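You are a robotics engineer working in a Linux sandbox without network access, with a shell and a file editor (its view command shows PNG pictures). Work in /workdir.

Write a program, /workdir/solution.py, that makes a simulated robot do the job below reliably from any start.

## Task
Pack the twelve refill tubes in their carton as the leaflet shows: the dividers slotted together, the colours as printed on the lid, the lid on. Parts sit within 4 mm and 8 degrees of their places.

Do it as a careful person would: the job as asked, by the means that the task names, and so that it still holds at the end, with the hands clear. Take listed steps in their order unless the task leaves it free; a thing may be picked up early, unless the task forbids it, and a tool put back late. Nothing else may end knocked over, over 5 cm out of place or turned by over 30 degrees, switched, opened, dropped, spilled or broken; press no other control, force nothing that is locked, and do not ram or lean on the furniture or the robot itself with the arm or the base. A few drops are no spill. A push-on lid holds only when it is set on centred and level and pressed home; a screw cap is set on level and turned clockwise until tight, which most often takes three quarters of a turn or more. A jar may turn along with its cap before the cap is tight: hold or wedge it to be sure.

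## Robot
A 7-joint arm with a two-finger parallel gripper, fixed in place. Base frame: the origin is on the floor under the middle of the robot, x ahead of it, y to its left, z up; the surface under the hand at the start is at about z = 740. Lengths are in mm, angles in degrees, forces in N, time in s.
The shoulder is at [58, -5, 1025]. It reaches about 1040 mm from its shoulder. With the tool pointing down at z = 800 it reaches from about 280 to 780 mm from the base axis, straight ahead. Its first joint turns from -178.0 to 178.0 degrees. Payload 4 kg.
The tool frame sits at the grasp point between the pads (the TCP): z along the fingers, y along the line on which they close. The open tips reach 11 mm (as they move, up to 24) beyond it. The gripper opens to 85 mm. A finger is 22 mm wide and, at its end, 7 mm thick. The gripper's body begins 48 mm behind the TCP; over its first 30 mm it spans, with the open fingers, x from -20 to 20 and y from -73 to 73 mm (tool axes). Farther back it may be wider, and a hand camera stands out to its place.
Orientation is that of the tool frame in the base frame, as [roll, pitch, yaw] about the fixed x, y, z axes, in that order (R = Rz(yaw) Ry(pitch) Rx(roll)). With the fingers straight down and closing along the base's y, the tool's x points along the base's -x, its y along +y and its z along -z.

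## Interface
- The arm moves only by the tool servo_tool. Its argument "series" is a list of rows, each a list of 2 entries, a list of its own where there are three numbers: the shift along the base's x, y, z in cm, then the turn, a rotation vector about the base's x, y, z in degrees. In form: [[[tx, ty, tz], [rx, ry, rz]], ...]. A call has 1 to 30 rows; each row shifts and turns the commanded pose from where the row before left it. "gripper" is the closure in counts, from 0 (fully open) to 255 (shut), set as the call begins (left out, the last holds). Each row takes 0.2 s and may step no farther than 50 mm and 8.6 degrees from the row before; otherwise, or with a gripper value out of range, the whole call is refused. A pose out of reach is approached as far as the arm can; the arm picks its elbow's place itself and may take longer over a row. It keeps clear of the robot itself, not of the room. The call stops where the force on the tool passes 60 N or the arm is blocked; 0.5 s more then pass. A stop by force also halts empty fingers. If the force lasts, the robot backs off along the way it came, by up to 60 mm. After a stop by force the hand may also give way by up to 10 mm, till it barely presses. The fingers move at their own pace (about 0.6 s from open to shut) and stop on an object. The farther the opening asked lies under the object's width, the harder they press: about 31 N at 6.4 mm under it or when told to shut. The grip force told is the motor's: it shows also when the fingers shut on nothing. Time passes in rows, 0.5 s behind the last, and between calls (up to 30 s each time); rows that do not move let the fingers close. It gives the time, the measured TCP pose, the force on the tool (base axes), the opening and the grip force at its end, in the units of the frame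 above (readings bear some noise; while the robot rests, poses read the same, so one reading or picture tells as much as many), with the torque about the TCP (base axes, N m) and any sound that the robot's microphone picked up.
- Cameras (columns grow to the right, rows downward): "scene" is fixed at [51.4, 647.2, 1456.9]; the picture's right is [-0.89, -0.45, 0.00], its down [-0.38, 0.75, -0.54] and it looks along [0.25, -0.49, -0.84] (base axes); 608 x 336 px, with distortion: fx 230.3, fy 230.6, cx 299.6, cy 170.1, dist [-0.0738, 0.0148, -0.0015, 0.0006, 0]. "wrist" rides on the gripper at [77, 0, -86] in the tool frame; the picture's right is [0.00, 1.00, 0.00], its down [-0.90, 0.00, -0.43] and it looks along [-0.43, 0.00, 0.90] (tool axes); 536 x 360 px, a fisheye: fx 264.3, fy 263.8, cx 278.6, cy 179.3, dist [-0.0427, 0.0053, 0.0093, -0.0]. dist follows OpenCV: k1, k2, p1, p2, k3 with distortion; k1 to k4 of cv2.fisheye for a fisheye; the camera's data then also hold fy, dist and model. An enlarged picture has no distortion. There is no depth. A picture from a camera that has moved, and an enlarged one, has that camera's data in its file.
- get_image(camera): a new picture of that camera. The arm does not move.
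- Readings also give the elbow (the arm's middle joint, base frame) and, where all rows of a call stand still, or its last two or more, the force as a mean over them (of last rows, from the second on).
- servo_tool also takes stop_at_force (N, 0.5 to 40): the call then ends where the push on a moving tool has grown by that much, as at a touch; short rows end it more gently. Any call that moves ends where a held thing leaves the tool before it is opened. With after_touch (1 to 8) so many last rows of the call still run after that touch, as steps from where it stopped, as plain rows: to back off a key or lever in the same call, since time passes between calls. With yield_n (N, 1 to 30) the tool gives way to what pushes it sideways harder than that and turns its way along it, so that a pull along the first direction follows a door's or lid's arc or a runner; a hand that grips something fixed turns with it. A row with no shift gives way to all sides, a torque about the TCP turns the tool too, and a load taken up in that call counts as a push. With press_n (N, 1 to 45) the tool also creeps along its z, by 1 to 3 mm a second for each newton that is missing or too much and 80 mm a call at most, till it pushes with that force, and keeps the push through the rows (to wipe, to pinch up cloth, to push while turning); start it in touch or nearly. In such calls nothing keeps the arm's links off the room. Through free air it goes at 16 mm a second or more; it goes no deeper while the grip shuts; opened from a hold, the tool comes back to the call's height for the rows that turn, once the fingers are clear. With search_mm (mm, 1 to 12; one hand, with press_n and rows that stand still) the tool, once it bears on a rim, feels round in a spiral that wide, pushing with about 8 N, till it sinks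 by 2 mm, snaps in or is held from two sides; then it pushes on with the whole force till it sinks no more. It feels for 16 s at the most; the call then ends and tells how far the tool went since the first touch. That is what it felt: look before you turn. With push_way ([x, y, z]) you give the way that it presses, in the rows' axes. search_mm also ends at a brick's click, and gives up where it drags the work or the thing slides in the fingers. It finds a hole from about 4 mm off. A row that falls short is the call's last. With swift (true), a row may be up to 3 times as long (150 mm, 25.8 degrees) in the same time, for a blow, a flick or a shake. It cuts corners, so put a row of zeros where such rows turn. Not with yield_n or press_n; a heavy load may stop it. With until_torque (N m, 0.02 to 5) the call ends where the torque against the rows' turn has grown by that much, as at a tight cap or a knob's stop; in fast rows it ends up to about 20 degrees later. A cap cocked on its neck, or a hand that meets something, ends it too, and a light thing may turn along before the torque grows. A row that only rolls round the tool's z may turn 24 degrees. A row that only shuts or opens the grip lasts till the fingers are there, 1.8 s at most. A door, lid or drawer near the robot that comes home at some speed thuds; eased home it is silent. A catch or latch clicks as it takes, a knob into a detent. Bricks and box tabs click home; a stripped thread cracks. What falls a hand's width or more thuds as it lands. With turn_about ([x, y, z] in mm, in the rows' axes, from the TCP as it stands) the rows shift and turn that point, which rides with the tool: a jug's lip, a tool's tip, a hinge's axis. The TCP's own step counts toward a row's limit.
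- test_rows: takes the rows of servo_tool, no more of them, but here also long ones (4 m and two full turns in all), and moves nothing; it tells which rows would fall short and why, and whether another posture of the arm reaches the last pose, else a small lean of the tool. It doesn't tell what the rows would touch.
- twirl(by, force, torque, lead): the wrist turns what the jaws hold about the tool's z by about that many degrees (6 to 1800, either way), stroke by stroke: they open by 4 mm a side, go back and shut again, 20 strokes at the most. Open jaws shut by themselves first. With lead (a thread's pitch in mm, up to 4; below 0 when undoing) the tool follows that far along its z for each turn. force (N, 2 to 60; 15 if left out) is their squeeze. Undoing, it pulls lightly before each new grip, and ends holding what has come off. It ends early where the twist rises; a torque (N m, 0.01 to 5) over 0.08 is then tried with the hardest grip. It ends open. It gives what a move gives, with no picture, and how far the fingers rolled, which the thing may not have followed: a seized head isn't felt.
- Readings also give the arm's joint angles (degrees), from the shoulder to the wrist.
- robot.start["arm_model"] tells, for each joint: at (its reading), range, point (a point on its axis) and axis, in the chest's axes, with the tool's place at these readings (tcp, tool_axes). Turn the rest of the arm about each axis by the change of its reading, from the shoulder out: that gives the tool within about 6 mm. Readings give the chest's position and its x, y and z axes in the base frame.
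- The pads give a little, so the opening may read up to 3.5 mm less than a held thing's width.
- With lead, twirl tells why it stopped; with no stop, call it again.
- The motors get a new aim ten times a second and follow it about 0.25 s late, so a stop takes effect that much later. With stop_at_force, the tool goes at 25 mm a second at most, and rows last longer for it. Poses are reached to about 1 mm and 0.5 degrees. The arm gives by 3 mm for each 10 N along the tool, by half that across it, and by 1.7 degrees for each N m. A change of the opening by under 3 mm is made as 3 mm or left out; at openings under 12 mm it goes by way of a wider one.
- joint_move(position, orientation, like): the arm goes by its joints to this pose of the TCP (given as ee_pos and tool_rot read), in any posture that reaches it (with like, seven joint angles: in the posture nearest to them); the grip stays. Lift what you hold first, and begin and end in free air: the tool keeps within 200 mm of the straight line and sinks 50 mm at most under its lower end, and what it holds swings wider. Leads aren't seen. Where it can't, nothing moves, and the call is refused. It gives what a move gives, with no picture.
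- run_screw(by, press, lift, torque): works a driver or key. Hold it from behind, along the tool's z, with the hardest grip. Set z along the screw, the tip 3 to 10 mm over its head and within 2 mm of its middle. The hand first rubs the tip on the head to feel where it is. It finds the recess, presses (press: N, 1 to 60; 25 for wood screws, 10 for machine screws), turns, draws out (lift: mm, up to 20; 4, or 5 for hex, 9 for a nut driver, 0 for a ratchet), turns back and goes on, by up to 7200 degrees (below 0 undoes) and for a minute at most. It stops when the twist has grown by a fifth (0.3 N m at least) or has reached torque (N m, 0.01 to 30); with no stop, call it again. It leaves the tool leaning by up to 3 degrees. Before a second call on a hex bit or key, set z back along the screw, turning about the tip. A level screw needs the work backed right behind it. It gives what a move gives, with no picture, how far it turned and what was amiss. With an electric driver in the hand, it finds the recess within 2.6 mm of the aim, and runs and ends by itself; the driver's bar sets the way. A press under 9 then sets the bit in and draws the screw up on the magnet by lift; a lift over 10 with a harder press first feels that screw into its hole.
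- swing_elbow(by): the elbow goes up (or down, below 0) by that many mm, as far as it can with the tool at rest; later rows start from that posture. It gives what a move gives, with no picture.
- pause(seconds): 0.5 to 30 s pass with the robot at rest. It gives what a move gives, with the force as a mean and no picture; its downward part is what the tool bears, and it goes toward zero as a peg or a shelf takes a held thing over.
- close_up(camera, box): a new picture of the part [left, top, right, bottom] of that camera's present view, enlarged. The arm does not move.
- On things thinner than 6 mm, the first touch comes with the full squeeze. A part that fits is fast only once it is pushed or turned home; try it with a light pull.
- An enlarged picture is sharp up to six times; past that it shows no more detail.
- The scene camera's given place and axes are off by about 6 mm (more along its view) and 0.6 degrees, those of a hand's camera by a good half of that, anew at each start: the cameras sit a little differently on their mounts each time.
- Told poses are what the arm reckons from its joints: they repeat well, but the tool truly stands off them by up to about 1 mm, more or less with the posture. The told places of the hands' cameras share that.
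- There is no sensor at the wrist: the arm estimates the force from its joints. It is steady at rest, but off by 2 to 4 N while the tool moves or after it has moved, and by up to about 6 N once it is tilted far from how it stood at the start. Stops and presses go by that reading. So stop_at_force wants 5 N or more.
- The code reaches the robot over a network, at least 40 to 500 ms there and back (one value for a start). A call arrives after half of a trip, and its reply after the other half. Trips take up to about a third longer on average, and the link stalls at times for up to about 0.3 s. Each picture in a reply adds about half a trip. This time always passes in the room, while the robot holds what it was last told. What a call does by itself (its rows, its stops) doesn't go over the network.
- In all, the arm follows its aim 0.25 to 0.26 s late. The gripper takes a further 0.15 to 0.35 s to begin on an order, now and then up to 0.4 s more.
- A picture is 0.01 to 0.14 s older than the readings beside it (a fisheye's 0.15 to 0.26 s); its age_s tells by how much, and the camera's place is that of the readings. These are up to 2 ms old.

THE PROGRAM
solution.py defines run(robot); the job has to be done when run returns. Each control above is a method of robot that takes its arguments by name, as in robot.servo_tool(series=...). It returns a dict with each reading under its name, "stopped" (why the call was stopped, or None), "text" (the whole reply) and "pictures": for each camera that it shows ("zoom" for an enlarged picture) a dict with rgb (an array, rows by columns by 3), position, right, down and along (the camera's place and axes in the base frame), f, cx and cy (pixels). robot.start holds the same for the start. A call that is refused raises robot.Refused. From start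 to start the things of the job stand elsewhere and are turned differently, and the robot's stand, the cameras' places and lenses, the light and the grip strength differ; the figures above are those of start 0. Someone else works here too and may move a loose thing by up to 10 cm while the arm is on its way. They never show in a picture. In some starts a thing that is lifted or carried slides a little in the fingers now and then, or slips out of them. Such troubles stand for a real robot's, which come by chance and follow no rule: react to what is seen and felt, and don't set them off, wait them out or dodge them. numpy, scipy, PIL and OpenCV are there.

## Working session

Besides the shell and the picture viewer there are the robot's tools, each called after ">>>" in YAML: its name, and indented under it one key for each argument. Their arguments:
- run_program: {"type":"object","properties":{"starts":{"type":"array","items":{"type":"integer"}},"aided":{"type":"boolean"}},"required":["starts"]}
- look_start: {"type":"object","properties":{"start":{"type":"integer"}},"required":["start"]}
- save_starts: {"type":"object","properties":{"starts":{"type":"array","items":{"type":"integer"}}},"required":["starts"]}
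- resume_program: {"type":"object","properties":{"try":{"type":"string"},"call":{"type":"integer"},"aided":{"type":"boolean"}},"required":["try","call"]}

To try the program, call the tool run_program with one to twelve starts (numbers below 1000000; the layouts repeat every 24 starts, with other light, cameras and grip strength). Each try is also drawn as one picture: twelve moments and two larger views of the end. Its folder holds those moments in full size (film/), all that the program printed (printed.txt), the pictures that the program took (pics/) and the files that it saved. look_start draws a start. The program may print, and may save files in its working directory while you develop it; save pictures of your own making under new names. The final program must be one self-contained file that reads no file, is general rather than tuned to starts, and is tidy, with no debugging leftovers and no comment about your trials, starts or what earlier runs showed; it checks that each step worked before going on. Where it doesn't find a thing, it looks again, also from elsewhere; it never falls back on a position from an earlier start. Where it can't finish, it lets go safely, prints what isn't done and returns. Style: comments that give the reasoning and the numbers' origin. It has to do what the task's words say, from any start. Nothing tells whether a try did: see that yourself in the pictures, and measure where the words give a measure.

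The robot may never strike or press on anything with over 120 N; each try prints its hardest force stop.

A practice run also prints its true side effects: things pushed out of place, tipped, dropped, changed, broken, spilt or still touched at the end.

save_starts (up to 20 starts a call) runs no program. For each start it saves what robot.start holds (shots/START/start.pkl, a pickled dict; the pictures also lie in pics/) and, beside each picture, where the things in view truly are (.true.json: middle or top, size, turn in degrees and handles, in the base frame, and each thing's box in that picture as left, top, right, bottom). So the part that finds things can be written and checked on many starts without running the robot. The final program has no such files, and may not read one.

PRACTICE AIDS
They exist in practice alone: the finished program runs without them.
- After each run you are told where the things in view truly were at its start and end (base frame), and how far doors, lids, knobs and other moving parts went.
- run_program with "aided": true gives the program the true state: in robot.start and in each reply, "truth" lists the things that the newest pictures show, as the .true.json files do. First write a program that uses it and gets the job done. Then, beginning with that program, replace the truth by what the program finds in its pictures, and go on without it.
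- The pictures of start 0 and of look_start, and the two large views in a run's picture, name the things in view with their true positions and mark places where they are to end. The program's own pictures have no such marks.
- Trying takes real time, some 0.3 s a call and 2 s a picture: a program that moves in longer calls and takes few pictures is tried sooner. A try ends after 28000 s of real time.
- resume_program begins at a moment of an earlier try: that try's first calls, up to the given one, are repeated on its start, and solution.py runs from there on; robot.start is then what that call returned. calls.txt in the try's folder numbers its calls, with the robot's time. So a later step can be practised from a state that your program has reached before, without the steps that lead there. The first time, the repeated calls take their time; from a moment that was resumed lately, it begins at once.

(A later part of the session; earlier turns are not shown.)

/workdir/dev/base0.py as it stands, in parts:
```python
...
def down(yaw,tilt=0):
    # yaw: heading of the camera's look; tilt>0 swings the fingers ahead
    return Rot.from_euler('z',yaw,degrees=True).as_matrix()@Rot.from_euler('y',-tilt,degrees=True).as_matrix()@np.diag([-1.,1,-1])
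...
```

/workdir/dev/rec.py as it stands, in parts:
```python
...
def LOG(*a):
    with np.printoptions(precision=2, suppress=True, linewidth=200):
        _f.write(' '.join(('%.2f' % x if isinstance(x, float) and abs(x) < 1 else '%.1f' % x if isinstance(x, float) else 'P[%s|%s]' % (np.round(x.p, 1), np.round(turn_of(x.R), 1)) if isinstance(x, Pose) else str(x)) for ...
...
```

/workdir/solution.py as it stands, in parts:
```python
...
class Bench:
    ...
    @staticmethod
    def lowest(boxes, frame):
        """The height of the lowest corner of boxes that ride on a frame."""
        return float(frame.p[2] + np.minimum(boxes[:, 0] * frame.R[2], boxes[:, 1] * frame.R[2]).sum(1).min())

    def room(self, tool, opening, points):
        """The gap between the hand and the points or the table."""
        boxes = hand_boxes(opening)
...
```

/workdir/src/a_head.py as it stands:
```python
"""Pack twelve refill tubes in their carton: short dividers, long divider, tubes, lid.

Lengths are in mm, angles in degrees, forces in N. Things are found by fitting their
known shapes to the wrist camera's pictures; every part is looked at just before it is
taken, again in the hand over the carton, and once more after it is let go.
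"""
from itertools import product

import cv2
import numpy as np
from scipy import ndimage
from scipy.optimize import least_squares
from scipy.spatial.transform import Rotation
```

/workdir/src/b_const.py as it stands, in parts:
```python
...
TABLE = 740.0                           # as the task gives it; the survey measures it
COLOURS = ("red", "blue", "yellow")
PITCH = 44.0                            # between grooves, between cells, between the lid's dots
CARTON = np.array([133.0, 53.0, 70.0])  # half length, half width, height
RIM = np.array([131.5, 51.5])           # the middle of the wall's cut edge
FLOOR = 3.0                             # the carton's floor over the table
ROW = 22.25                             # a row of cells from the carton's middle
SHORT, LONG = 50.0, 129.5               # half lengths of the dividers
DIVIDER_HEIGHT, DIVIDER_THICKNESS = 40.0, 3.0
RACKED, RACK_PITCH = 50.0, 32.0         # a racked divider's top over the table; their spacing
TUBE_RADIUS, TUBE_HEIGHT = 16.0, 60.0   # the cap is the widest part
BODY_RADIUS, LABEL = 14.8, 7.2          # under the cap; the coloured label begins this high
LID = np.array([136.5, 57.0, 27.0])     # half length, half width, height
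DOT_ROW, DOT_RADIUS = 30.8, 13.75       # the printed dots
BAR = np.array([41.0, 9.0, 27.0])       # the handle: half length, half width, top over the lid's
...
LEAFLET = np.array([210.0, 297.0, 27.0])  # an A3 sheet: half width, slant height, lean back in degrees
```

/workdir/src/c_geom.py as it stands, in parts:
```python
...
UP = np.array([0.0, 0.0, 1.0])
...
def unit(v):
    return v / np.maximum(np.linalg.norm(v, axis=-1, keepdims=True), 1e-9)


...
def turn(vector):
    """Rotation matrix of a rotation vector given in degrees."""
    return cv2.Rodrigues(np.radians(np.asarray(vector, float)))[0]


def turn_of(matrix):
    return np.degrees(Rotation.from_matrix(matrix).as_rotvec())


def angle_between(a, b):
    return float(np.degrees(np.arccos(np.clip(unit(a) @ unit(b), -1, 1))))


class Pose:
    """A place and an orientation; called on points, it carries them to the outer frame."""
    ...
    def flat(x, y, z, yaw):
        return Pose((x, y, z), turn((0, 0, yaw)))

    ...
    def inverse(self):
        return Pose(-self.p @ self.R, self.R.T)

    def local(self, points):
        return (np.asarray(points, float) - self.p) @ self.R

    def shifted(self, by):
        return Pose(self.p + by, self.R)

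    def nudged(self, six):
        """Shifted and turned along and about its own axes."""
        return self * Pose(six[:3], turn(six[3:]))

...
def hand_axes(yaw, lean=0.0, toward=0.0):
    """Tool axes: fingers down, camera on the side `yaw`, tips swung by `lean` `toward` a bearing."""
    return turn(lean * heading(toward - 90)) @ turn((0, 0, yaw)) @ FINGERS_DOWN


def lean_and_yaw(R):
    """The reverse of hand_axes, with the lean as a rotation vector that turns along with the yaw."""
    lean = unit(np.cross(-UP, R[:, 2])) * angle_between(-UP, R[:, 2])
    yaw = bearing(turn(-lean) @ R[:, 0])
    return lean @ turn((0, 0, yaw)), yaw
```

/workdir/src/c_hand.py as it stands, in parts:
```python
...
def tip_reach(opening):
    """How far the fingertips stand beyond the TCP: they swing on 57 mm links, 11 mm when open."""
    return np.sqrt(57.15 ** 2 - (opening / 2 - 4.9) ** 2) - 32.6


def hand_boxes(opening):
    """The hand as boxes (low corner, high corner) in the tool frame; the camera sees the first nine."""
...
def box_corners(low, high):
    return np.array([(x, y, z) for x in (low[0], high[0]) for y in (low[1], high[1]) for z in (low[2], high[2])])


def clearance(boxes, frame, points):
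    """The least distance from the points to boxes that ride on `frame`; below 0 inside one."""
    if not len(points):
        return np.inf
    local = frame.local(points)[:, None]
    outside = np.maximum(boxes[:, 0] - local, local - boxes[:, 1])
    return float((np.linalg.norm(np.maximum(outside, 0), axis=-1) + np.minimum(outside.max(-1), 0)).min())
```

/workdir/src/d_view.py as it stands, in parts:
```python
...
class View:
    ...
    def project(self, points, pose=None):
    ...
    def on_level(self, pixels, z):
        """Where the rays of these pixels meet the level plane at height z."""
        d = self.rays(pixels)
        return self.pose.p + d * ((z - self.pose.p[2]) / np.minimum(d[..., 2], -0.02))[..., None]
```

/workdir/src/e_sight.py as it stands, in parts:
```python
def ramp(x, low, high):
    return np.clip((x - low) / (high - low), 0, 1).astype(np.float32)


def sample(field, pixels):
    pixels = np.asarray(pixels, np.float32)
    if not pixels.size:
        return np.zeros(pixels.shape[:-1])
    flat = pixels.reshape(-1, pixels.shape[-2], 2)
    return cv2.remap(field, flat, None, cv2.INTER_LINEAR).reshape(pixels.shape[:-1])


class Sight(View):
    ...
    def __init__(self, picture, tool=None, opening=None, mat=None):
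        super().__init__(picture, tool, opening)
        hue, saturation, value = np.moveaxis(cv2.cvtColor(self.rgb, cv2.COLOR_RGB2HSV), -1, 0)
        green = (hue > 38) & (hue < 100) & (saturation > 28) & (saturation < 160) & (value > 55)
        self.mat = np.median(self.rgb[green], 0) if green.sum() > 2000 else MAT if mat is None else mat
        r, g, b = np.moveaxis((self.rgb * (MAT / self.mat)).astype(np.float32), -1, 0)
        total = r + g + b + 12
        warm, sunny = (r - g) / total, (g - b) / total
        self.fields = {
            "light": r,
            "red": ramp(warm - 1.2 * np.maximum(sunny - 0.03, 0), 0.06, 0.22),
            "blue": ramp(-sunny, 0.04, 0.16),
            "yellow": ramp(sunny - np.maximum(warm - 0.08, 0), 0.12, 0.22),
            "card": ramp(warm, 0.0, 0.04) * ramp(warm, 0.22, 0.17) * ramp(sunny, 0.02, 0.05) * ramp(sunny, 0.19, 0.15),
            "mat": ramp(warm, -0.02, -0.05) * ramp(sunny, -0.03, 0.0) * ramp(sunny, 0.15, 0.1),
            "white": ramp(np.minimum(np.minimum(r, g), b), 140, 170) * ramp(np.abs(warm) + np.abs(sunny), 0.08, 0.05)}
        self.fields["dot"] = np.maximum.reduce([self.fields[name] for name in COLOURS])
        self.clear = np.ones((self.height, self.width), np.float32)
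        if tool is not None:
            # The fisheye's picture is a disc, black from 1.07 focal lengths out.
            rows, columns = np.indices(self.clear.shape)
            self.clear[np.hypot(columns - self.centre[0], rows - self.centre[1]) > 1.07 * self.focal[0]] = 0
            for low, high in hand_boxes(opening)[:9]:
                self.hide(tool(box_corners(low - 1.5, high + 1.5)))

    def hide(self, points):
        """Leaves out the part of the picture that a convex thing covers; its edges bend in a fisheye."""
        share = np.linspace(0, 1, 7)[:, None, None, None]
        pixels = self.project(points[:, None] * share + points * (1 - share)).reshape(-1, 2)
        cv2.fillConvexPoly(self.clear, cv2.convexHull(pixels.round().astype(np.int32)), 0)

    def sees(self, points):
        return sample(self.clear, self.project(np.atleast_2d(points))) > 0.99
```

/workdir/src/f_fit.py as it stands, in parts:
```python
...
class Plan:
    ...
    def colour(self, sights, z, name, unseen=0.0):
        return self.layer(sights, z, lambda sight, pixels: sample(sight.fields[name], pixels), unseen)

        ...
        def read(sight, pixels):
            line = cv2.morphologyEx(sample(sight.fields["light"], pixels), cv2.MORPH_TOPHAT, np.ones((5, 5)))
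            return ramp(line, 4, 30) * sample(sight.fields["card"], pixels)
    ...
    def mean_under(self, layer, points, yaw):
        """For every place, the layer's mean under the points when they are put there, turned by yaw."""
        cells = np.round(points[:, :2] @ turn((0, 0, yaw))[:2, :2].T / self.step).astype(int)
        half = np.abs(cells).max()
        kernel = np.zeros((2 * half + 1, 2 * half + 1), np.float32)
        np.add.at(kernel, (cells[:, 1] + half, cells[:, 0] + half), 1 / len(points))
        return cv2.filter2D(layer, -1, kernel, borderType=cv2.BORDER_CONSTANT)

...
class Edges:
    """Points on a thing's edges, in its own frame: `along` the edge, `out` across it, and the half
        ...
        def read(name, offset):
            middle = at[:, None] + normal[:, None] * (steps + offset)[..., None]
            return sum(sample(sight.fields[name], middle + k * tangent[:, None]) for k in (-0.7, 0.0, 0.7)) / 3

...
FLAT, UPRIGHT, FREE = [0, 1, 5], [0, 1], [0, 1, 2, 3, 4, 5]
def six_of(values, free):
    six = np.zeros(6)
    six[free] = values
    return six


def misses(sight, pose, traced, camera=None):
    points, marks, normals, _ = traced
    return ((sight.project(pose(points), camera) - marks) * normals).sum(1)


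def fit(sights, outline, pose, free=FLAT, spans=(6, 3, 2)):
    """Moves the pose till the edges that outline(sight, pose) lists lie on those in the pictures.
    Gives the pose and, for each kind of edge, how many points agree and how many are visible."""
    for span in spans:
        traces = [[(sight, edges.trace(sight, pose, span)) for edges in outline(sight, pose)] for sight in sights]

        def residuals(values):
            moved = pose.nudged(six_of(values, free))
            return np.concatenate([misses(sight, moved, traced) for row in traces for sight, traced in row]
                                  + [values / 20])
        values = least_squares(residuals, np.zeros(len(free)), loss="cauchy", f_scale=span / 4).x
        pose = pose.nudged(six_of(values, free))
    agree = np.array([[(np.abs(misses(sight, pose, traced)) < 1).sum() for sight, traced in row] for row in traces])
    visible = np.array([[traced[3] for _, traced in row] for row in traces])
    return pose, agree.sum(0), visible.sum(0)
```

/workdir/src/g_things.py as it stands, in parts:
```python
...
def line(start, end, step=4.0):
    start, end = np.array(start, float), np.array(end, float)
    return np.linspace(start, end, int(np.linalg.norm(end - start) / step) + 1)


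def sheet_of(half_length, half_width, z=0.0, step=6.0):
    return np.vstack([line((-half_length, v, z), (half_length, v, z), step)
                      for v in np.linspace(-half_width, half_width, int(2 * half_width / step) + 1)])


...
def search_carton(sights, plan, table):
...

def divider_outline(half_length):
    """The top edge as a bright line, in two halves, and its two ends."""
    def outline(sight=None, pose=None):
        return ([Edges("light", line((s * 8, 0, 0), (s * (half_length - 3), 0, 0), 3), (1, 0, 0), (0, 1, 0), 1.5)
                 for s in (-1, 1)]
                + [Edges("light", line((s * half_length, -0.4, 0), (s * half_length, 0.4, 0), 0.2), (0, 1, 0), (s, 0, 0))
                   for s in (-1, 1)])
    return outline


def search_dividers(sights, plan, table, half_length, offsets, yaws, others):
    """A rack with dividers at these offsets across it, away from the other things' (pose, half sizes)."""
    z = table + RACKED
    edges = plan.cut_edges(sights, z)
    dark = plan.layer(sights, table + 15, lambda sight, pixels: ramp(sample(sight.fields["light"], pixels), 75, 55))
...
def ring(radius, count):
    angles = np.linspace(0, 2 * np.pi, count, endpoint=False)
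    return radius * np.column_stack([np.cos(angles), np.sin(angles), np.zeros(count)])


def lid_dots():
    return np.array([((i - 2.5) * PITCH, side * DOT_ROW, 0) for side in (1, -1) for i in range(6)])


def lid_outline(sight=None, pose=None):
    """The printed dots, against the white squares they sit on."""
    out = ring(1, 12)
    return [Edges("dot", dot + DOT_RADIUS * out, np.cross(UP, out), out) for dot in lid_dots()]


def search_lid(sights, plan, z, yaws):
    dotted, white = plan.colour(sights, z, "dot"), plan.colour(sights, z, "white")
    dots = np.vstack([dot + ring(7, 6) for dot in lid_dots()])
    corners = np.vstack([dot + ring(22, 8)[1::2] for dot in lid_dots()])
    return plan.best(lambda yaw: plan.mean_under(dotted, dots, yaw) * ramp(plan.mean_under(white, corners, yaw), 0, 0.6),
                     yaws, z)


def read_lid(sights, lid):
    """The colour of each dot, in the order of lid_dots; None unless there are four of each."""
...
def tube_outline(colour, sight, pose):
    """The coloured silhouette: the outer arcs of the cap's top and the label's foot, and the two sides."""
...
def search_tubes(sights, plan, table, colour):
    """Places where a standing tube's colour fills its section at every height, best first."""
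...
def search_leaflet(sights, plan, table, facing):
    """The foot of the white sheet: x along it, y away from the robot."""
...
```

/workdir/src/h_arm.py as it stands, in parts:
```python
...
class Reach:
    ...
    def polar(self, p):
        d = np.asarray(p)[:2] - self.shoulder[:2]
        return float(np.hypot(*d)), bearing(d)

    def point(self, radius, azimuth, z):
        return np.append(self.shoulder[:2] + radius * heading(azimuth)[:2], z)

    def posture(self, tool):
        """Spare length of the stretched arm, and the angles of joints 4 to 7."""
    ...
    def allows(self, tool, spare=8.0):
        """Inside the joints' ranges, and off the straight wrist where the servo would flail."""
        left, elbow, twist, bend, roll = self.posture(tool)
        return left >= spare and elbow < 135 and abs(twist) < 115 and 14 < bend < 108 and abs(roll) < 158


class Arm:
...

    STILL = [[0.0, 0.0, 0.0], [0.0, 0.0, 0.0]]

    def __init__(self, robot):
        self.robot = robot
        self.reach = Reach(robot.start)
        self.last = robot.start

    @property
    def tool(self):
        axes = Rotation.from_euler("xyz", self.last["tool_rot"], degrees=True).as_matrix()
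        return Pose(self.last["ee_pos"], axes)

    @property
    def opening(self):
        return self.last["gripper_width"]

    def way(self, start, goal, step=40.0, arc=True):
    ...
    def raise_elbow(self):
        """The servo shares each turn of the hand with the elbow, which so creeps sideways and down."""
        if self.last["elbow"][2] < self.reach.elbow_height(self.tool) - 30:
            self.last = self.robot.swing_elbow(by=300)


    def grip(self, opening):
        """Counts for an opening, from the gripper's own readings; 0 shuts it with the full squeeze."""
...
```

```bash
cd /workdir && cp -r src src_v1 && python3 - <<'E'
def sub(f,a,b):
    s=open(f).read(); assert s.count(a)==1,(f,a,s.count(a)); open(f,'w').write(s.replace(a,b))
sub('src/b_const.py','''RACKED, RACK_PITCH = 50.0, 32.0         # a racked divider's top over the table; their spacing
''','''NOTCH = 20.0                            # how deep the dividers are slotted
RACK_HEIGHT, RACK_PITCH = 24.0, 32.0    # the dividers' holders, and the spacing of their slots
RACKED = 50.0                           # a racked divider's top over the table
''')
sub('src/c_geom.py','''    @property
    def yaw(self):''','''    def moved(self, six):
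        """Shifted and turned along and about the outer axes."""
        return Pose(self.p + six[:3], turn(six[3:]) @ self.R)

    @property
    def yaw(self):''')
f='src/f_fit.py'
sub(f,'''            moved = pose.nudged(six_of(values, free))
            return np.concatenate([misses(sight, moved''','''            moved = pose.moved(six_of(values, free))
            return np.concatenate([misses(sight, moved''')
sub(f,'''        pose = pose.nudged(six_of(values, free))
    agree''','''        pose = pose.moved(six_of(values, free))
    agree''')
open(f,'a').write('''

def hunt(sights, probes, flat, heights):
    """The pose of a thing that may lie anyhow, and a score up to 1. Each probe is (field, points, weight):
    the thing's points that should show that field, or not, if the weight is below 0. Trial poses, the
    orientation `flat` turned and tipped at random, are strewn on the first field and bred."""
    random = np.random.default_rng(0)

    def score(places, axes):
        total = np.zeros(len(places))
        for (field, points, weight), sight in product(probes, sights):
            pixels = sight.project(places[:, None] + points @ axes.transpose(0, 2, 1))
            total += weight * ((2 * sample(sight.fields[field], pixels) - 1) * sample(sight.clear, pixels)).mean(1)
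        return total / len(sights) / sum(abs(weight) for _, _, weight in probes)

    def jolted(axes, by):
        return Rotation.from_rotvec(np.radians(by)).as_matrix() @ axes

    seeds = []
    for sight in sights:
        pixels = np.argwhere(sight.fields[probes[0][0]] * sight.clear > 0.6)[:, ::-1]
        if len(pixels):
            seeds.append(sight.on_level(random.choice(pixels, 6000), random.uniform(*heights, 6000)))
    if not seeds:
        return Pose(), 0.0
    places = np.vstack(seeds)
    count, middle = len(places), probes[0][1].mean(0)
    axes = jolted(flat, random.uniform(0, 360, (count, 1)) * UP)
    axes = jolted(axes, random.normal(0, 25, (count, 3)) * random.integers(0, 2, (count, 1)))
    places -= axes @ middle
    # Each of the best climbs on its own, so that a good start is not crowded out by a lucky one.
    best = np.argsort(-score(places, axes))[:120]
    places, axes = places[best], axes[best]
    for size in np.geomspace(6, 0.4, 28):
        jolts = random.normal(0, size, (len(places), 24, 6)) * (np.arange(24) > 0)[:, None]
        tried_axes = jolted(np.repeat(axes, 24, 0), 1.5 * jolts[..., 3:].reshape(-1, 3))
        tried = ((places + axes @ middle)[:, None] + jolts[..., :3]).reshape(-1, 3) - tried_axes @ middle
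        scores = score(tried, tried_axes).reshape(-1, 24)
        keep = np.argsort(-scores.max(1))[:max(8, int(0.9 * len(places)))]
        best = 24 * keep + scores.argmax(1)[keep]
        places, axes = tried[best], tried_axes[best]
    return Pose(places[0], axes[0]), float(scores.max())
''')
f='src/g_things.py'
sub(f,'''def divider_outline(half_length):
    """The top edge as a bright line, in two halves, and its two ends."""
    def outline(sight=None, pose=None):
        return ([Edges("light", line((s * 8, 0, 0), (s * (half_length - 3), 0, 0), 3), (1, 0, 0), (0, 1, 0), 1.5)
                 for s in (-1, 1)]
                + [Edges("light", line((s * half_length, -0.4, 0), (s * half_length, 0.4, 0), 0.2), (0, 1, 0), (s, 0, 0))
                   for s in (-1, 1)])
    return outline
''','''def divider_outline(half_length):
    """Of a standing one: the top edge as a bright line, in two halves, and its two ends."""
    return ([Edges("light", line((s * 8, 0, 0), (s * (half_length - 3), 0, 0), 3), (1, 0, 0), (0, 1, 0), 1.5)
             for s in (-1, 1)]
            + [Edges("light", line((s * half_length, -0.4, 0), (s * half_length, 0.4, 0), 0.2), (0, 1, 0), (s, 0, 0))
               for s in (-1, 1)])


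def face_outline(half_length, pose):
    """Of a fallen one: the border of its upper face."""
    x, y, z = half_length, np.sign(pose.R[2, 1]) * DIVIDER_THICKNESS / 2, -DIVIDER_HEIGHT
    return ([Edges("light", line((4 - x, y, at), (x - 4, y, at)), (1, 0, 0), (0, 0, s)) for at, s in ((0, 1), (z, -1))]
            + [Edges("light", line((s * x, y, -4), (s * x, y, z + 6), 3), UP, (s, 0, 0)) for s in (-1, 1)])
''')
sub(f,'''def lid_outline(sight=None, pose=None):
    """The printed dots, against the white squares they sit on."""
    out = ring(1, 12)
    return [Edges("dot", dot + DOT_RADIUS * out, np.cross(UP, out), out) for dot in lid_dots()]
''','''def lid_outline(sight, pose):
    """The printed dots, against the white squares they sit on, but for what the handle hides or is seen too flat."""
    eye, out, edges = pose.local(sight.pose.p), ring(1, 12), []
    for dot in lid_dots():
        rays = unit(eye - dot - DOT_RADIUS * out)
        passed = dot + DOT_RADIUS * out + rays / np.maximum(rays[:, 2:], 0.01) * np.linspace(0, BAR[2], 8)[:, None, None]
        shown = out[(rays[:, 2] > 0.35) & ~(np.abs(passed[..., :2]) < BAR[:2] + 3).all(-1).any(0)]
        edges.append(Edges("dot", dot + DOT_RADIUS * shown, np.cross(UP, shown), shown))
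    return edges
''')
f='src/e_sight.py'
sub(f,'''        self.clear = np.ones((self.height''','''        self.fields["face"] = self.fields["card"] * ramp(r, 120, 160)
        self.fields["base"] = ramp(np.minimum(np.minimum(r, g), b), 90, 130) * (1 - self.fields["mat"] - self.fields["dot"]).clip(0)
        self.clear = np.ones((self.height''')
sub(f,'''    def sees(self, points):''','''    def without(self, solids):
        """A copy in which these convex things are left out."""
        sight = copy(self)
        sight.clear = self.clear.copy()
        for corners in solids:
            sight.hide(corners)
        return sight

    def sees(self, points):''')
sub('src/a_head.py','from itertools import product\n','from copy import copy\nfrom itertools import product\n')
sub('src/c_hand.py','''def clearance(''','''def lowest(boxes, frame):
    """The height of the lowest corner of boxes that ride on a frame."""
    return float(frame.p[2] + np.minimum(boxes[:, 0] * frame.R[2], boxes[:, 1] * frame.R[2]).sum(1).min())


def clearance(''')
sub('src/h_arm.py','''self.last = self.robot.swing_elbow(by=300)


''','''self.last = self.robot.swing_elbow(by=300)

''')
E
cat > src/i_parts.py <<'E'


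# ---------------------------------------------------------------- grips

class Grip(Pose):
    """The tool's pose in a part's frame, with the openings at which it holds, comes near and lets go."""

    def __init__(self, pose, width, spread, release):
        super().__init__(pose.p, pose.R)
        self.width, self.spread, self.release = width, spread, release

    def at(self, pose):
        return Grip(pose, self.width, self.spread, self.release)

    def down_to(self, z):
        """Sunk till the hand's lowest corner is at this height of the part."""
        low = min(lowest(hand_boxes(opening), self) for opening in (self.width, self.spread))
        return self.at(self.shifted(UP * (z - low)))


def pinch(at, openings, lean, across=0.0, beyond=0.0):
    """A grip from above that closes along the part's y, with the fingertips `beyond` a point. The hand
    leans by `lean` about the line it closes on, and by `across` about its own x."""
    axes = hand_axes(0, lean) @ turn((across, 0, 0))
    return Grip(Pose(at + axes[:, 2] * (beyond - tip_reach(openings[0])), axes), *openings)


# ---------------------------------------------------------------- the things, as the job knows them

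def rectangle(half_length, half_width, z, step=4.0):
    corners = [(-half_length, -half_width, z), (half_length, -half_width, z),
               (half_length, half_width, z), (-half_length, half_width, z)]
    return np.vstack([line(corners[i - 1], corners[i], step) for i in range(4)])


def spun(pose, angle):
    return pose.nudged([0, 0, 0, 0, 0, angle])


def stands(pose):
    return pose.tilt < 10


def levelled(pose, axis):
    """Turned the short way till one of its axes is upright."""
    own = pose.R[:, axis] * np.sign(pose.R[2, axis])
    return Pose(pose.p, turn(unit(np.cross(own, UP)) * angle_between(own, UP)) @ pose.R)


class Thing:
    """`pose` is where it was last seen and `known` whether it is taken to be there still. In its own
    frame, `shape` is points on it and `body` a box round it."""
    pose = None
    known = packed = lost = False

    def __init__(self, bench):
        self.bench = bench

    def free(self, pose):
        return FLAT

    def match(self, sights, guess, free=None):
        """Fits it in the three nearest sights; gives what `fit` gives."""
        sights = sorted((s for s in sights if s.sees(guess(self.shape[::5])).mean() > 0.1),
                        key=lambda s: np.linalg.norm(s.pose.p - guess.p))[:3] or sights[:1]
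        # The first search spans 5 mm to each side, which is less than the way to any like edge.
        span = np.clip(5 * sights[0].focal[0] / np.linalg.norm(sights[0].pose.p - guess.p), 4, 10)
        pose, agree, visible = fit(sights, self.outline, guess, free or self.free(guess), (span, 4, 2))
        LOG('  fit', self.name, guess.local(pose.p), turn_of(guess.R.T @ pose.R), agree, visible, self.plausible(agree, visible))
        return pose, agree, visible

    def confirm(self, sights, guess, free=None):
        """The pose fitted from a guess; None if the sights do not bear it out."""
        pose, agree, visible = self.match(sights, guess, free)
        return pose if self.plausible(agree, visible) else None

    def has_left(self, sight):
        """Whether a picture from close by, which may show little of it, speaks against its pose."""
        pose, agree, visible = self.match([sight], self.pose)
        return visible.sum() >= 15 and (agree.sum() < 0.35 * visible.sum() or np.linalg.norm(pose.p - self.pose.p) > 4)

    def note(self, pose):
        """Takes a new pose, the same way round as before, or None for 'not there'."""
        self.known = pose is not None
        if pose:
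            self.pose = spun(pose, 180) if self.pose and pose.R[:, 0] @ self.pose.R[:, 0] < 0 else pose
            self.lost = False

    def now(self):
        return self.bench.carton.pose * self.place if self.packed else self.pose

    def corners(self, pose=None):
        return (pose or self.now())(box_corners(*self.body[0]))

    def covers(self, point):
        return self.pose is not None and bool((np.abs(self.pose.local(point)) < self.body[0, 1])[:2].all())


class Carton(Thing):
    name = "carton"
    outline = staticmethod(carton_outline)
    body = np.array([[CARTON * (-1, -1, 0), CARTON]])
    shape = np.vstack([rectangle(RIM[0] + d, RIM[1] + d, CARTON[2], 3) for d in (-1, 1.5)]
                      + [rectangle(*RIM, z, 6) for z in (58, 45, 30, 15)]
                      + [line((-130, v, FLOOR + DIVIDER_HEIGHT), (130, v, FLOOR + DIVIDER_HEIGHT)) for v in (-43, 43)])

    @staticmethod
    def plausible(agree, visible):
        """A side and an end fix it; a rim in front of a lit wall may not show."""
        sharp = agree >= np.maximum(7, 0.5 * visible)
        return agree.sum() >= max(25, 0.55 * visible.sum()) and sharp[:2].any() and sharp[2:].any()

    def search(self, sights, plan):
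        guess, score = search_carton(sights, plan, self.bench.table)
        LOG('search carton', guess, score)
        self.note(self.confirm(sights, guess) if score > 0.15 else None)


class Leaflet(Thing):
    shape = (sheet_of(LEAFLET[0] + 5, LEAFLET[1] / 2, 0, 12) + (0, LEAFLET[1] / 2, 0)) @ turn((90 - LEAFLET[2], 0, 0)).T
    body = np.array([[shape.min(0), shape.max(0)]])

    def search(self, sights, plan):
        bench = self.bench
        pose, score = search_leaflet(sights, plan, bench.table, bench.reach.polar(bench.carton.pose.p)[1])
        LOG('search leaflet', pose, score)
        self.note(pose if score > 0.5 else None)


class Rack(Thing):
    """Its frame is level with the tops of its dividers; it is found by them."""

    def __init__(self, bench, half_length, half_width):
        super().__init__(bench)
        self.body = np.array([[(-half_length, -half_width, -RACKED), (half_length, half_width, RACK_HEIGHT - RACKED)]])
        self.shape = np.vstack([sheet_of(half_length, half_width, RACK_HEIGHT - RACKED, 4),
                                rectangle(half_length, half_width, RACK_HEIGHT / 2 - RACKED)])

    def search(self, sights, plan):
        """Looks for all the dividers that are left in it at once, which tells them from any other line."""
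        bench = self.bench
        racked = [d for d in bench.dividers if d.rack is self and d.racked]
        half_length, slots = racked[0].half_length, np.array([d.slot for d in racked])
        others = [(thing.pose, thing.body[0, 1]) for thing in bench.dividers + [bench.carton, bench.lid]
                  if thing.known and not thing.packed and thing not in racked]
        yaws = np.arange(-90, 90, 200 / half_length) + (self.pose.yaw if self.pose else 0)
        guess, score = search_dividers(sights, plan, bench.table, half_length, slots - slots.mean(), yaws, others)
        LOG('search', racked[0].name, guess, score)
        for divider, slot in zip(racked, slots - slots.mean()):
            divider.note(divider.confirm(sights, guess.nudged([0, slot, 0, 0, 0, 0])) if score > 0.3 else None)


class Part(Thing):
    """A thing to be packed. `places` are where its kind goes, in the carton's frame; `drop` is how far short
    of such a place it may be let go and still be guided home; `lying` is its orientation when it has fallen."""
    place = None
    look_from = 10.0

    def turns(self, pose):
        """The turns about its own z that leave it the same."""
        return (0, 180)

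    def settled(self, grip):
        """The grip as it is once the fingers have closed."""
        return grip

    def approach(self, pose, grip):
        """The way from which the hand comes for the last 30 mm."""
        return UP

    def is_ready(self):
        return stands(self.pose)

    def sits(self, place):
        """Within 3 mm of the place, which leaves 1 mm of the task's 4 for the camera's error."""
        off = (self.bench.carton.pose * place).local(self.pose.p)
        return self.known and self.pose.tilt < 4 and np.linalg.norm(off * self.counts) < 3

    def search_fallen(self, sights):
        """Looks for it in the carton's free places, then in any pose, with all else left out of the pictures."""
        bench = self.bench
        taken = [part.place for part in bench.parts if part.packed and type(part) is type(self)]
        for place in self.places:
            if all(np.linalg.norm(place.p - other.p) > 5 or abs(place.R[:, 0] @ other.R[:, 0]) < 0.5 < 1 - self.counts[0]
                   for other in taken) and not self.known:
                self.note(self.confirm(sights, bench.carton.pose * place))
        if not self.known:
            alike = [thing.corners() for thing in self.lookalikes() if thing is not self and (thing.known or thing.packed)]
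            guess, score = hunt([sight.without(alike) for sight in sights[-3:]], self.probes(), self.lying,
                                (bench.table, bench.table + CARTON[2] + 15))
            LOG('hunt', self.name, guess, guess.tilt, score)
            pose = self.confirm(sights, guess, FREE) if score > 0.3 else None
            self.note(pose and self.at_rest(sights, pose))


class Divider(Part):
    """`slot` is its offset across its rack, and `racked` whether it is taken to stand there."""
    FACES, EDGES = (DIVIDER_THICKNESS, 17.0, 12.0), (DIVIDER_HEIGHT, 49.0, 46.0)
    drop, racked = 22.0, True
    lying = turn((90, 0, 0))
    counts = np.array([0, 1, 1])    # the walls fix its place lengthwise

    def __init__(self, bench, rack, half_length, slot):
        super().__init__(bench)
        self.rack, self.half_length, self.slot = rack, half_length, slot
        self.body = np.array([[(-half_length, -1.5, -DIVIDER_HEIGHT), (half_length, 1.5, 0)]])
        self.shape = np.vstack([rectangle(half_length, 1.5, z) for z in np.linspace(0, -DIVIDER_HEIGHT, 6)])
        top, crossings = FLOOR + DIVIDER_HEIGHT, PITCH * np.arange(-2, 3)
        if half_length == SHORT:
            self.name, self.places = "short divider", [Pose.flat(u, 0, top, 90) for u in crossings]
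            self.notches, self.holds = line((0, 0, -3), (0, 0, 3 - NOTCH), 2), (0, -20, 20)
        else:
            self.name, self.places, self.look_from = "long divider", [Pose.flat(0, 0, top, 0)], 60.0
            self.notches = np.vstack([line((u, 0, 3 - DIVIDER_HEIGHT), (u, 0, -3 - NOTCH), 2) for u in crossings])
            self.holds = PITCH * np.array([-0.5, 0.5, -1.5, 1.5])

    def outline(self, sight, pose):
        """In the carton the walls hide the ends."""
        if not stands(pose):
            return face_outline(self.half_length, pose)
        return divider_outline(self.half_length)[:2 if self.bench.carton.covers(pose.p) else 4]

    @staticmethod
    def plausible(agree, visible):
        return agree[:2].sum() >= max(12, 0.6 * visible[:2].sum()) and (agree[2:].sum() >= 3 or visible[2:].sum() < 5)

    def note(self, pose):
        super().note(pose)
        if pose:
            self.racked = stands(pose) and abs(pose.p[2] - self.bench.table - RACKED) < 3
        if pose and self.racked:
            if self.rack.pose and self.pose.R[:, 0] @ self.rack.pose.R[:, 0] < 0:
                self.pose = spun(self.pose, 180)
            self.rack.note(self.pose.nudged([0, -self.slot, 0, 0, 0, 0]))

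    def in_slot(self):
        return self.rack.pose.nudged([0, self.slot, 0, 0, 0, 0])

    def is_ready(self):
        return self.racked or stands(self.pose) and self.bench.carton.covers(self.pose.p)

    def search(self, sights, plan):
        if self.racked:
            self.rack.search(sights, plan)
        else:
            self.note(self.confirm(sights, self.in_slot()))

    def lookalikes(self):
        return self.bench.dividers + [self.bench.lid, self.bench.leaflet]

    def probes(self):
        x, z = self.half_length, DIVIDER_HEIGHT / 2
        inside, outside = (rectangle(x + d, z + d, 0, x / 5)[:, [0, 2, 1]] - UP * z for d in (-3, 3))
        return [("face", inside, 1.0), ("face", outside, -0.8)]

    def at_rest(self, sights, pose):
        """Flat if it nearly is, and turned so that the notches are where they show."""
        if abs(pose.R[2, 1]) > np.cos(np.radians(4)):
            pose = levelled(pose, 1)
        return min(pose, pose.nudged([0, 0, -DIVIDER_HEIGHT, 0, 180, 0]), key=lambda way: sum(
            sample(s.fields["light"], s.project(way(self.notches))).sum() for s in sights if s.sees(pose(self.shape)).all()))

    def grips(self, pose):
        """By the faces, as deep as the rack allows, for it may slide; the long one over a cell, between two
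        notches. One that leans is taken where it overhangs; one that lies, by its long edges."""
        if stands(pose):
            for x, lean, across in product(self.holds, range(-40, 41, 8), range(-9, 10, 3)):
                grip = pinch((x, 0, 0), self.FACES, lean, across).down_to(RACK_HEIGHT - RACKED + 0.5)
                yield 0.2 * abs(lean) + 4 * abs(across) + 0.15 * abs(x), grip
            return
        ends = (13 - self.half_length, self.half_length - 13)
        for x, depth, lean, across in product((0,) + ends, (22, 14), (0, -25, 25), (0, -10, 10, -20, 20)):
            grip = pinch((x, 0, -depth), (DIVIDER_THICKNESS, 17.0 + abs(across) / 2, 12.0), lean, across)
            yield 0.2 * abs(lean) + 0.3 * abs(across) + 22 - depth, grip
        face = Pose((0, 0, -DIVIDER_HEIGHT / 2), turn((-90, 0, 0)))
        for x, yaw, across in product(np.linspace(*ends, 5), (0, 180), (0, -15, 15)):
            grip = pinch((x, 0, 0), self.EDGES, 0, across, 1.5 + 20 * np.tan(np.radians(abs(across))))
            yield 0.5 * abs(across) + 4 * abs(x) / self.half_length, grip.at(spun(face, yaw) * grip)

    def settled(self, grip):
        """Held by the faces, it lines up with the pads, however they stood."""
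        if grip.width > DIVIDER_THICKNESS:
            return grip
        closing, normal = grip.R[:, 1] * np.sign(grip.R[1, 1]), np.array([0.0, 1.0, 0.0])
        axes = turn(unit(np.cross(closing, normal)) * angle_between(closing, normal)) @ grip.R
        tips = grip(UP * tip_reach(grip.width)) * (1, 0, 1)
        return grip.at(Pose(tips - axes[:, 2] * tip_reach(grip.width), axes))

    def approach(self, pose, grip):
        return pose.R[:, 2] if grip.width == DIVIDER_THICKNESS else -pose.R @ grip.R[:, 2]

    def rests(self):
        """Its slot; and, on the way there from lying flat, leaning at 45 degrees on a rack and past its corner."""
        slope, props = 45.0, []
        for rack, side, end in product(self.bench.racks, (0, 90, 180, 270), (-1, 1)):
            along, out = np.abs(rack.body[0, 1] @ turn((0, 0, side)))[:2]
            if rack.known and along > self.half_length / 2:
                x = end * max(along + 36 - self.half_length, 0)
                edge = spun(rack.pose, side).nudged([x, out, RACK_HEIGHT - RACKED, 90 - slope, 0, 0])
                props.append(edge.nudged([0, 1.5, DIVIDER_HEIGHT - RACK_HEIGHT / np.sin(np.radians(slope)), 0, 0, 0]))
        return [self.in_slot()], props


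class Tube(Part):
    drop = 34.0
    lying = turn((0, 90, 0))
    counts = np.ones(3)
    body = np.array([[(-TUBE_RADIUS, -TUBE_RADIUS, -TUBE_HEIGHT / 2), (TUBE_RADIUS, TUBE_RADIUS, TUBE_HEIGHT / 2)]])
    shape = np.vstack([ring(TUBE_RADIUS, 32) + UP * z for z in (30, 18, 6, -6, -18, -30)] + [ring(8, 8) + UP * 30])
    places = [Pose((dot[0], np.sign(dot[1]) * ROW, FLOOR + TUBE_HEIGHT / 2)) for dot in lid_dots()]

    def __init__(self, bench, colour):
        super().__init__(bench)
        self.colour, self.name = colour, colour + " tube"

    def free(self, pose):
        return UPRIGHT if stands(pose) else FLAT

    def outline(self, sight, pose):
        """In a cell only the cap shows."""
        return tube_outline(self.colour, sight, pose)[:1 if stands(pose) and self.bench.carton.covers(pose.p) else 3]

    @staticmethod
    def plausible(agree, visible):
        """Glare may hide the cap's edge, and another tube the foot."""
        return agree.sum() >= max(8, 0.5 * visible.sum()) and agree[0] >= 0.25 * visible[0]

    def search(self, sights, plan):
        """Brings all loose tubes of this colour up to date, as far as the sights show the plan's square."""
        bench = self.bench
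        tubes = [tube for tube in bench.loose(self.colour) if tube is not bench.held]
        # The lid's dots and a lying tube can look like a standing one.
        blinds = [bench.carton, bench.lid]
        lying = [tube.pose.p for tube in tubes if tube.known and not stands(tube.pose)]
        found = [self.confirm(sights, guess) for guess in search_tubes(sights, plan, bench.table, self.colour)
                 if not any(thing.known and thing.covers(guess.p) for thing in blinds)
                 and all(np.linalg.norm(guess.p - p) > 45 for p in lying)]
        found, unseen = [pose for pose in found if pose], []
        for tube in tubes:
            same = [pose for pose in found if tube.known and np.linalg.norm(pose.p - tube.pose.p) < 20]
            found = [pose for pose in found if pose not in same]
            if same:
                tube.note(same[0])
                continue
            if tube.known and plan.covers(tube.pose.p) and any(s.sees(tube.pose(tube.shape)).all() for s in sights):
                seen = tube.confirm(sights, tube.pose)
                tube.note(seen)
                if seen:
                    continue
            unseen.append(tube)
        # A tube more than expected is one that was lost, or else one that came here from out of sight.
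        for pose in found:
            if unseen:
                tube = min(unseen, key=lambda t: t.known * 1000 + (np.linalg.norm(t.pose.p - pose.p) if t.pose else 500))
                if not tube.known or np.linalg.norm(tube.pose.p - pose.p) < 130:
                    tube.note(pose)
                    unseen.remove(tube)

    def lookalikes(self):
        return [tube for tube in self.bench.tubes if tube.colour == self.colour] + [self.bench.lid, self.bench.leaflet]

    def probes(self):
        """The pale base tells its foot from its cap."""
        coloured = np.vstack([ring(12, 6) + UP * z for z in (-19, -4, 11, 26)])
        return [(self.colour, coloured, 1.0), ("base", ring(9, 6) - UP * 27, 0.3)]

    def at_rest(self, sights, pose):
        """Upright if it nearly is; else with its y level, so that the fingers close level too."""
        if stands(pose):
            return levelled(pose, 2)
        y = unit(np.cross(UP, pose.R[:, 2]) + 1e-6)
        return Pose(pose.p, np.column_stack([np.cross(y, pose.R[:, 2]), y, pose.R[:, 2]]))

    def turns(self, pose):
        return range(0, 360, 10) if stands(pose) else (0, 180)

    def grips(self, pose):
        """Deep, for it may slide by 23 mm; by the cap alone where there is no room for that. A lying one is
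        taken with the hand leaning toward its cap, so that it can be stood up with a lean the other way."""
        width = 2 * TUBE_RADIUS
        if stands(pose):
            for depth, lean in product((28, 18, 11, 6), range(0, 51, 10)):
                grip = pinch(UP * (TUBE_HEIGHT / 2 - depth), (width, 48.0 if depth > 11 else 37.0, 36.5), lean)
                yield 0.3 * lean + 28 - depth, grip
        else:
            for z, lean, spread in product((0, 12), range(-100, 101, 10), (48.0, 38.0)):
                yield 0.2 * abs(abs(lean) - 45) + 0.2 * z + 0.5 * (48 - spread), pinch(UP * z, (width, spread, 40.0), lean, 0, 6)

    def rests(self):
        """Standing on a free spot; and, on the way there, lying with the cap toward the robot."""
        spots = self.bench.free_spots(self)
        return ([Pose(spot + UP * TUBE_HEIGHT / 2) for spot in spots],
                [Pose(spot + UP * TUBE_RADIUS, turn((0, 0, self.bench.reach.polar(spot)[1] + by)) @ self.lying)
                 for spot, by in product(spots, (180, 135, -135))])


class Lid(Part):
    name = "lid"
    drop, look_from = 0.0, 25.0
    lying = np.eye(3)
    counts = np.ones(3)
    outline = staticmethod(lid_outline)
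    body = np.array([[(-LID[0], -LID[1], -LID[2]), (LID[0], LID[1], 0)]])
    shape = np.vstack([sheet_of(*LID[:2], 0, 8), rectangle(*LID[:2], -14), sheet_of(*BAR[:2], BAR[2], 4)])
    places = [Pose(UP * (CARTON[2] + 2.5))]
    colours = home = None

    @staticmethod
    def plausible(agree, visible):
        """Shifted by one dot it would match as well, but for the dots at one end."""
        shown = np.flatnonzero(visible >= 8)
        return agree.sum() >= max(30, 0.6 * visible.sum()) and (agree[shown] < 0.25 * visible[shown]).sum() < 2

    def search(self, sights, plan):
        guess, score = search_lid(sights, plan, self.bench.table + LID[2], np.arange(0, 180, 4))
        LOG('search lid', guess, score)
        self.note(self.confirm(sights, guess) if score > 0.4 else None)
        if self.known:
            self.home, self.colours = self.pose, self.colours or read_lid(sights, self.pose)
            self.known = self.colours is not None

    def is_ready(self):
        return True

    def lookalikes(self):
        return [tube for tube in self.bench.loose() if tube.known] + [self.bench.leaflet]

    def probes(self):
        return [("dot", np.vstack([dot + ring(8, 3) for dot in lid_dots()]), 1.0),
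                ("white", np.vstack([dot + ring(21, 8)[1::4] for dot in lid_dots()]), 0.5)]

    def at_rest(self, sights, pose):
        return pose if pose.R[2, 2] > 0 else pose.nudged([0, 0, 0, 180, 0, 0])

    def turns(self, pose):
        """Either way round only if the print reads the same both ways."""
        return (0, 180) if self.colours == self.colours[::-1] else (0,)

    def grips(self, pose):
        """Across the handle's bar, with the tips 2 mm over the lid."""
        for x, yaw, lean, across in product((0, -20, 20), {0, 180} - set(self.turns(pose)[1:]), range(-40, 41, 10), range(-35, 36, 7)):
            grip = pinch((x, 0, 0), (2 * BAR[1], 34.0, 30.0), lean, across).down_to(2.0)
            # Leaning across, the pads are to be centred on the bar, not their tips.
            off = grip.p[1] + grip.R[1, 2] * (BAR[2] - 5 - grip.p[2]) / grip.R[2, 2]
            yield 0.2 * abs(lean) + 0.6 * abs(across) + 0.2 * abs(x), grip.at(Pose.flat(0, 0, 0, yaw) * grip.shifted((0, -off, 0)))

    def rests(self):
        return [self.home], []
E
cat > src/j_bench.py <<'E'


# ---------------------------------------------------------------- what is on the table, and ways between

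class Bench:
    """What is known of the table and the hand's load, and the poses and ways that keep the hand clear."""

    def __init__(self, reach):
        self.reach, self.table = reach, TABLE
        self.carton, self.leaflet, self.lid = Carton(self), Leaflet(self), Lid(self)
        self.racks = Rack(self, 30.0, 80.0), Rack(self, 75.0, 17.0)
        self.dividers = [Divider(self, self.racks[0], SHORT, k * RACK_PITCH) for k in range(-2, 3)]
        self.dividers.append(Divider(self, self.racks[1], LONG, 0.0))
        self.tubes = [Tube(self, colour) for colour in COLOURS for _ in range(4)]
        self.parts = self.dividers + self.tubes + [self.lid]
        self.bare = np.zeros((0, 3))
        self.held = self.grip = None

    def loose(self, colour=None):
        return [tube for tube in self.tubes if colour in (None, tube.colour) and not tube.packed]

    def obstacles(self, *without):
        things = [thing for thing in self.parts + [self.carton, self.leaflet, *self.racks]
                  if thing not in without and (thing.known or thing.packed)]
        return np.vstack([np.zeros((0, 3))] + [thing.now()(thing.shape) for thing in things])

    def note_bare_mat(self, sights, plan):
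        """Spots in easy reach where something could be set down."""
        mat = plan.mean_under(plan.colour(sights, self.table, "mat"), sheet_of(30, 30), 0)
        spots = plan.xy[::8, ::8][mat[::8, ::8] > 0.8]
        self.bare = np.array([(*xy, self.table) for xy in spots if 400 < self.reach.polar(xy)[0] < 600]).reshape(-1, 3)

    def free_spots(self, part, count=3):
        """The bare spots with most room, up to the 150 mm that a leaning hand needs; near ones first."""
        room = cKDTree(self.obstacles(part)[:, :2]).query(self.bare[:, :2])[0].clip(0, 150)
        spots = []
        for spot in self.bare[np.argsort(np.linalg.norm(self.bare - self.carton.pose.p, axis=1) / 20 - room)]:
            if len(spots) < count and all(np.linalg.norm(spot - other) > 60 for other in spots):
                spots.append(spot)
        return spots

    def room(self, tool, opening, points):
        """The gap between the hand and the points; the fingertips may just touch the table."""
        boxes = hand_boxes(opening)
        near = points[np.linalg.norm(points - tool((0, 0, -90)), axis=1) < 200]
        return min(clearance(boxes, tool, near), lowest(boxes, tool) - self.table + 2)

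    def raised(self, tool, opening, part=None, grip=None):
        """The pose straight above at which the hand passes 18 mm over the carton's rim, and its load 32 mm,
        as that may slide down by 23."""
        low = lowest(hand_boxes(opening), tool) - 18
        if part:
            low = min(low, lowest(part.body, tool * grip.inverse()) - 32)
        return tool.shifted(UP * (self.table + CARTON[2] - low))

    def lifted(self, tool, opening):
        """At least as high as that, with what the hand holds now."""
        return max(tool, self.raised(tool, opening, self.held, self.grip), key=lambda pose: pose.p[2])

    def strain(self, *tools):
        """A cost for postures near the arm's limits, infinite beyond them."""
        cost = 0.0
        for tool in tools:
            if not self.reach.allows(tool):
                return np.inf
            spare, _, twist, bend, roll = self.reach.posture(tool)
            cost = max(cost, (roll / 105) ** 4 + (twist / 70) ** 4 + 0.15 * max(25 - spare, 0) + 0.3 * max(25 - bend, 0))
        return cost

    def way_in(self, part, pose, grip):
        """Where the hand looks at a part from, where it begins the last stretch, and where it grips."""
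        tool = pose * grip
        near = tool.shifted(30 * part.approach(pose, grip))
        return self.raised(near, grip.spread).shifted(UP * part.look_from), near, tool

    def around(self, part):
        """What the hand has to keep clear of when it takes a part; a racked one's grips allow for the rack."""
        return self.obstacles(part, *[part.rack] if isinstance(part, Divider) and part.racked else [])

    def best_take(self, part, pose, grip, points, limit):
        """From which side to apply a grip, as (cost, grip); (limit, None) if no side costs less."""
        options = []
        for angle in part.turns(pose):
            turned = grip.at(Pose.flat(0, 0, 0, angle) * grip)
            if self.reach.allows(pose * turned):
                way = self.way_in(part, pose, turned)
                options.append((self.strain(*way, self.raised(way[2], grip.width, part, turned)), turned, way))
        best = (limit, None)
        for cost, turned, way in sorted(options, key=lambda option: option[0]):
            if cost >= best[0]:
                break
            gap = min(self.room(tool, grip.spread, points) for tool in way[1:])
            cost += 1.5 * max(7 - gap, 0)
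            if gap > 0.5 and cost < best[0]:
                best = (cost, turned)
        return best

    def best_put(self, part, grip, targets, drop, limit=np.inf):
        """How to set a held part on one of the targets, as (cost, the target as the part is turned for it, the
        height over it, `drop` at most, at which the fingers still have room to open)."""
        points, options = self.obstacles(part), []
        for target in targets:
            for turned in (spun(target, angle) for angle in part.turns(target)):
                if self.reach.allows(turned * grip):
                    options.append((self.strain(turned * grip, self.raised(turned * grip, grip.width, part, grip)), turned))
        best = (limit, None, None)
        for cost, target in sorted(options, key=lambda option: option[0]):
            def fits(height):
                return self.room((target * grip).shifted(UP * height), grip.release, points) > 1.0
            heights = [height for height in np.arange(drop, -0.1, -1) if cost + 0.5 * height < best[0]]
            if heights and fits(heights[0]):
                height = heights[bisect_left(heights, True, key=lambda height: not fits(height)) - 1]
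                best = (cost + 0.5 * height, target, height)
        return best

    def plan(self, part, pose, targets, drop):
        """The grip that serves best both to take the part from a pose and to put it on one of the targets."""
        points = self.around(part) if pose is part.pose else self.obstacles(part)
        least, best = np.inf, None
        for cost, grip in sorted(part.grips(pose), key=lambda option: option[0]):
            if cost >= least:
                break
            taking, turned = self.best_take(part, pose, grip, points, least - cost)
            if turned:
                putting, target, _ = self.best_put(part, part.settled(turned), targets, drop, least - cost - taking)
                if target:
                    least, best = cost + taking + putting, turned
        LOG('plan', part.name, pose, least, best and np.round(lean_and_yaw(best.R)[0]), best and best.p)
        return best

    def rests(self, part):
        """Lists of places to set a part down, each with the drop it allows: first those from which it can be
        packed, then those from which it can be brought to the first."""
        ready, halfway = part.rests()
        yield ready, 1.0
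        points = self.obstacles(part)
        yield [pose for pose in halfway if clearance(part.body, pose, points) > -1 and self.plan(part, pose, ready, 1.0)], 9.0

    def way_across(self, arm, start, end):
        """Poses between two raised ones; drawn in toward the robot where the leaflet is in the way."""
        part, grip = self.held, self.grip
        points = self.obstacles(part)
        tall = points[points[:, 2] > self.table + CARTON[2] + 5]

        def gap(tool):
            load = clearance(part.body, tool * grip.inverse(), tall) if part else np.inf
            return min(self.room(tool, arm.opening, points), load)

        def drawn_in(tool, by):
            radius, azimuth = self.reach.polar(tool.p)
            return Pose(self.reach.point(max(radius - by, min(radius, 420)), azimuth, tool.p[2]), tool.R)

        wanted, ways = min(15.0, gap(start), gap(end)) - 1, []
        for by in (0, 50, 100, 170, 250):
            a, b = drawn_in(start, by), drawn_in(end, by)
            poses = [self.lifted(tool, arm.opening) for tool in arm.way(a, b)]
            if by:
                poses = arm.way(start, a, arc=False) + poses + arm.way(b, end, arc=False)
            fault = sum(not self.reach.allows(tool, 3) for tool in poses) + max(wanted - min(map(gap, poses)), 0)
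            ways.append((fault, poses))
            if not fault:
                break
        if min(w[0] for w in ways): LOG('way fault', [round(float(w[0]), 1) for w in ways])
        return min(ways, key=lambda way: way[0])[1]
E
python3 - <<'E'
s=open('/workdir/src/a_head.py').read()
s=s.replace('from copy import copy\n','from bisect import bisect_left\nfrom copy import copy\n').replace('from scipy.spatial.transform','from scipy.spatial import cKDTree\nfrom scipy.spatial.transform')
open('/workdir/src/a_head.py','w').write(s)
E
python3 --version
```

```text
Python 3.13.15
```

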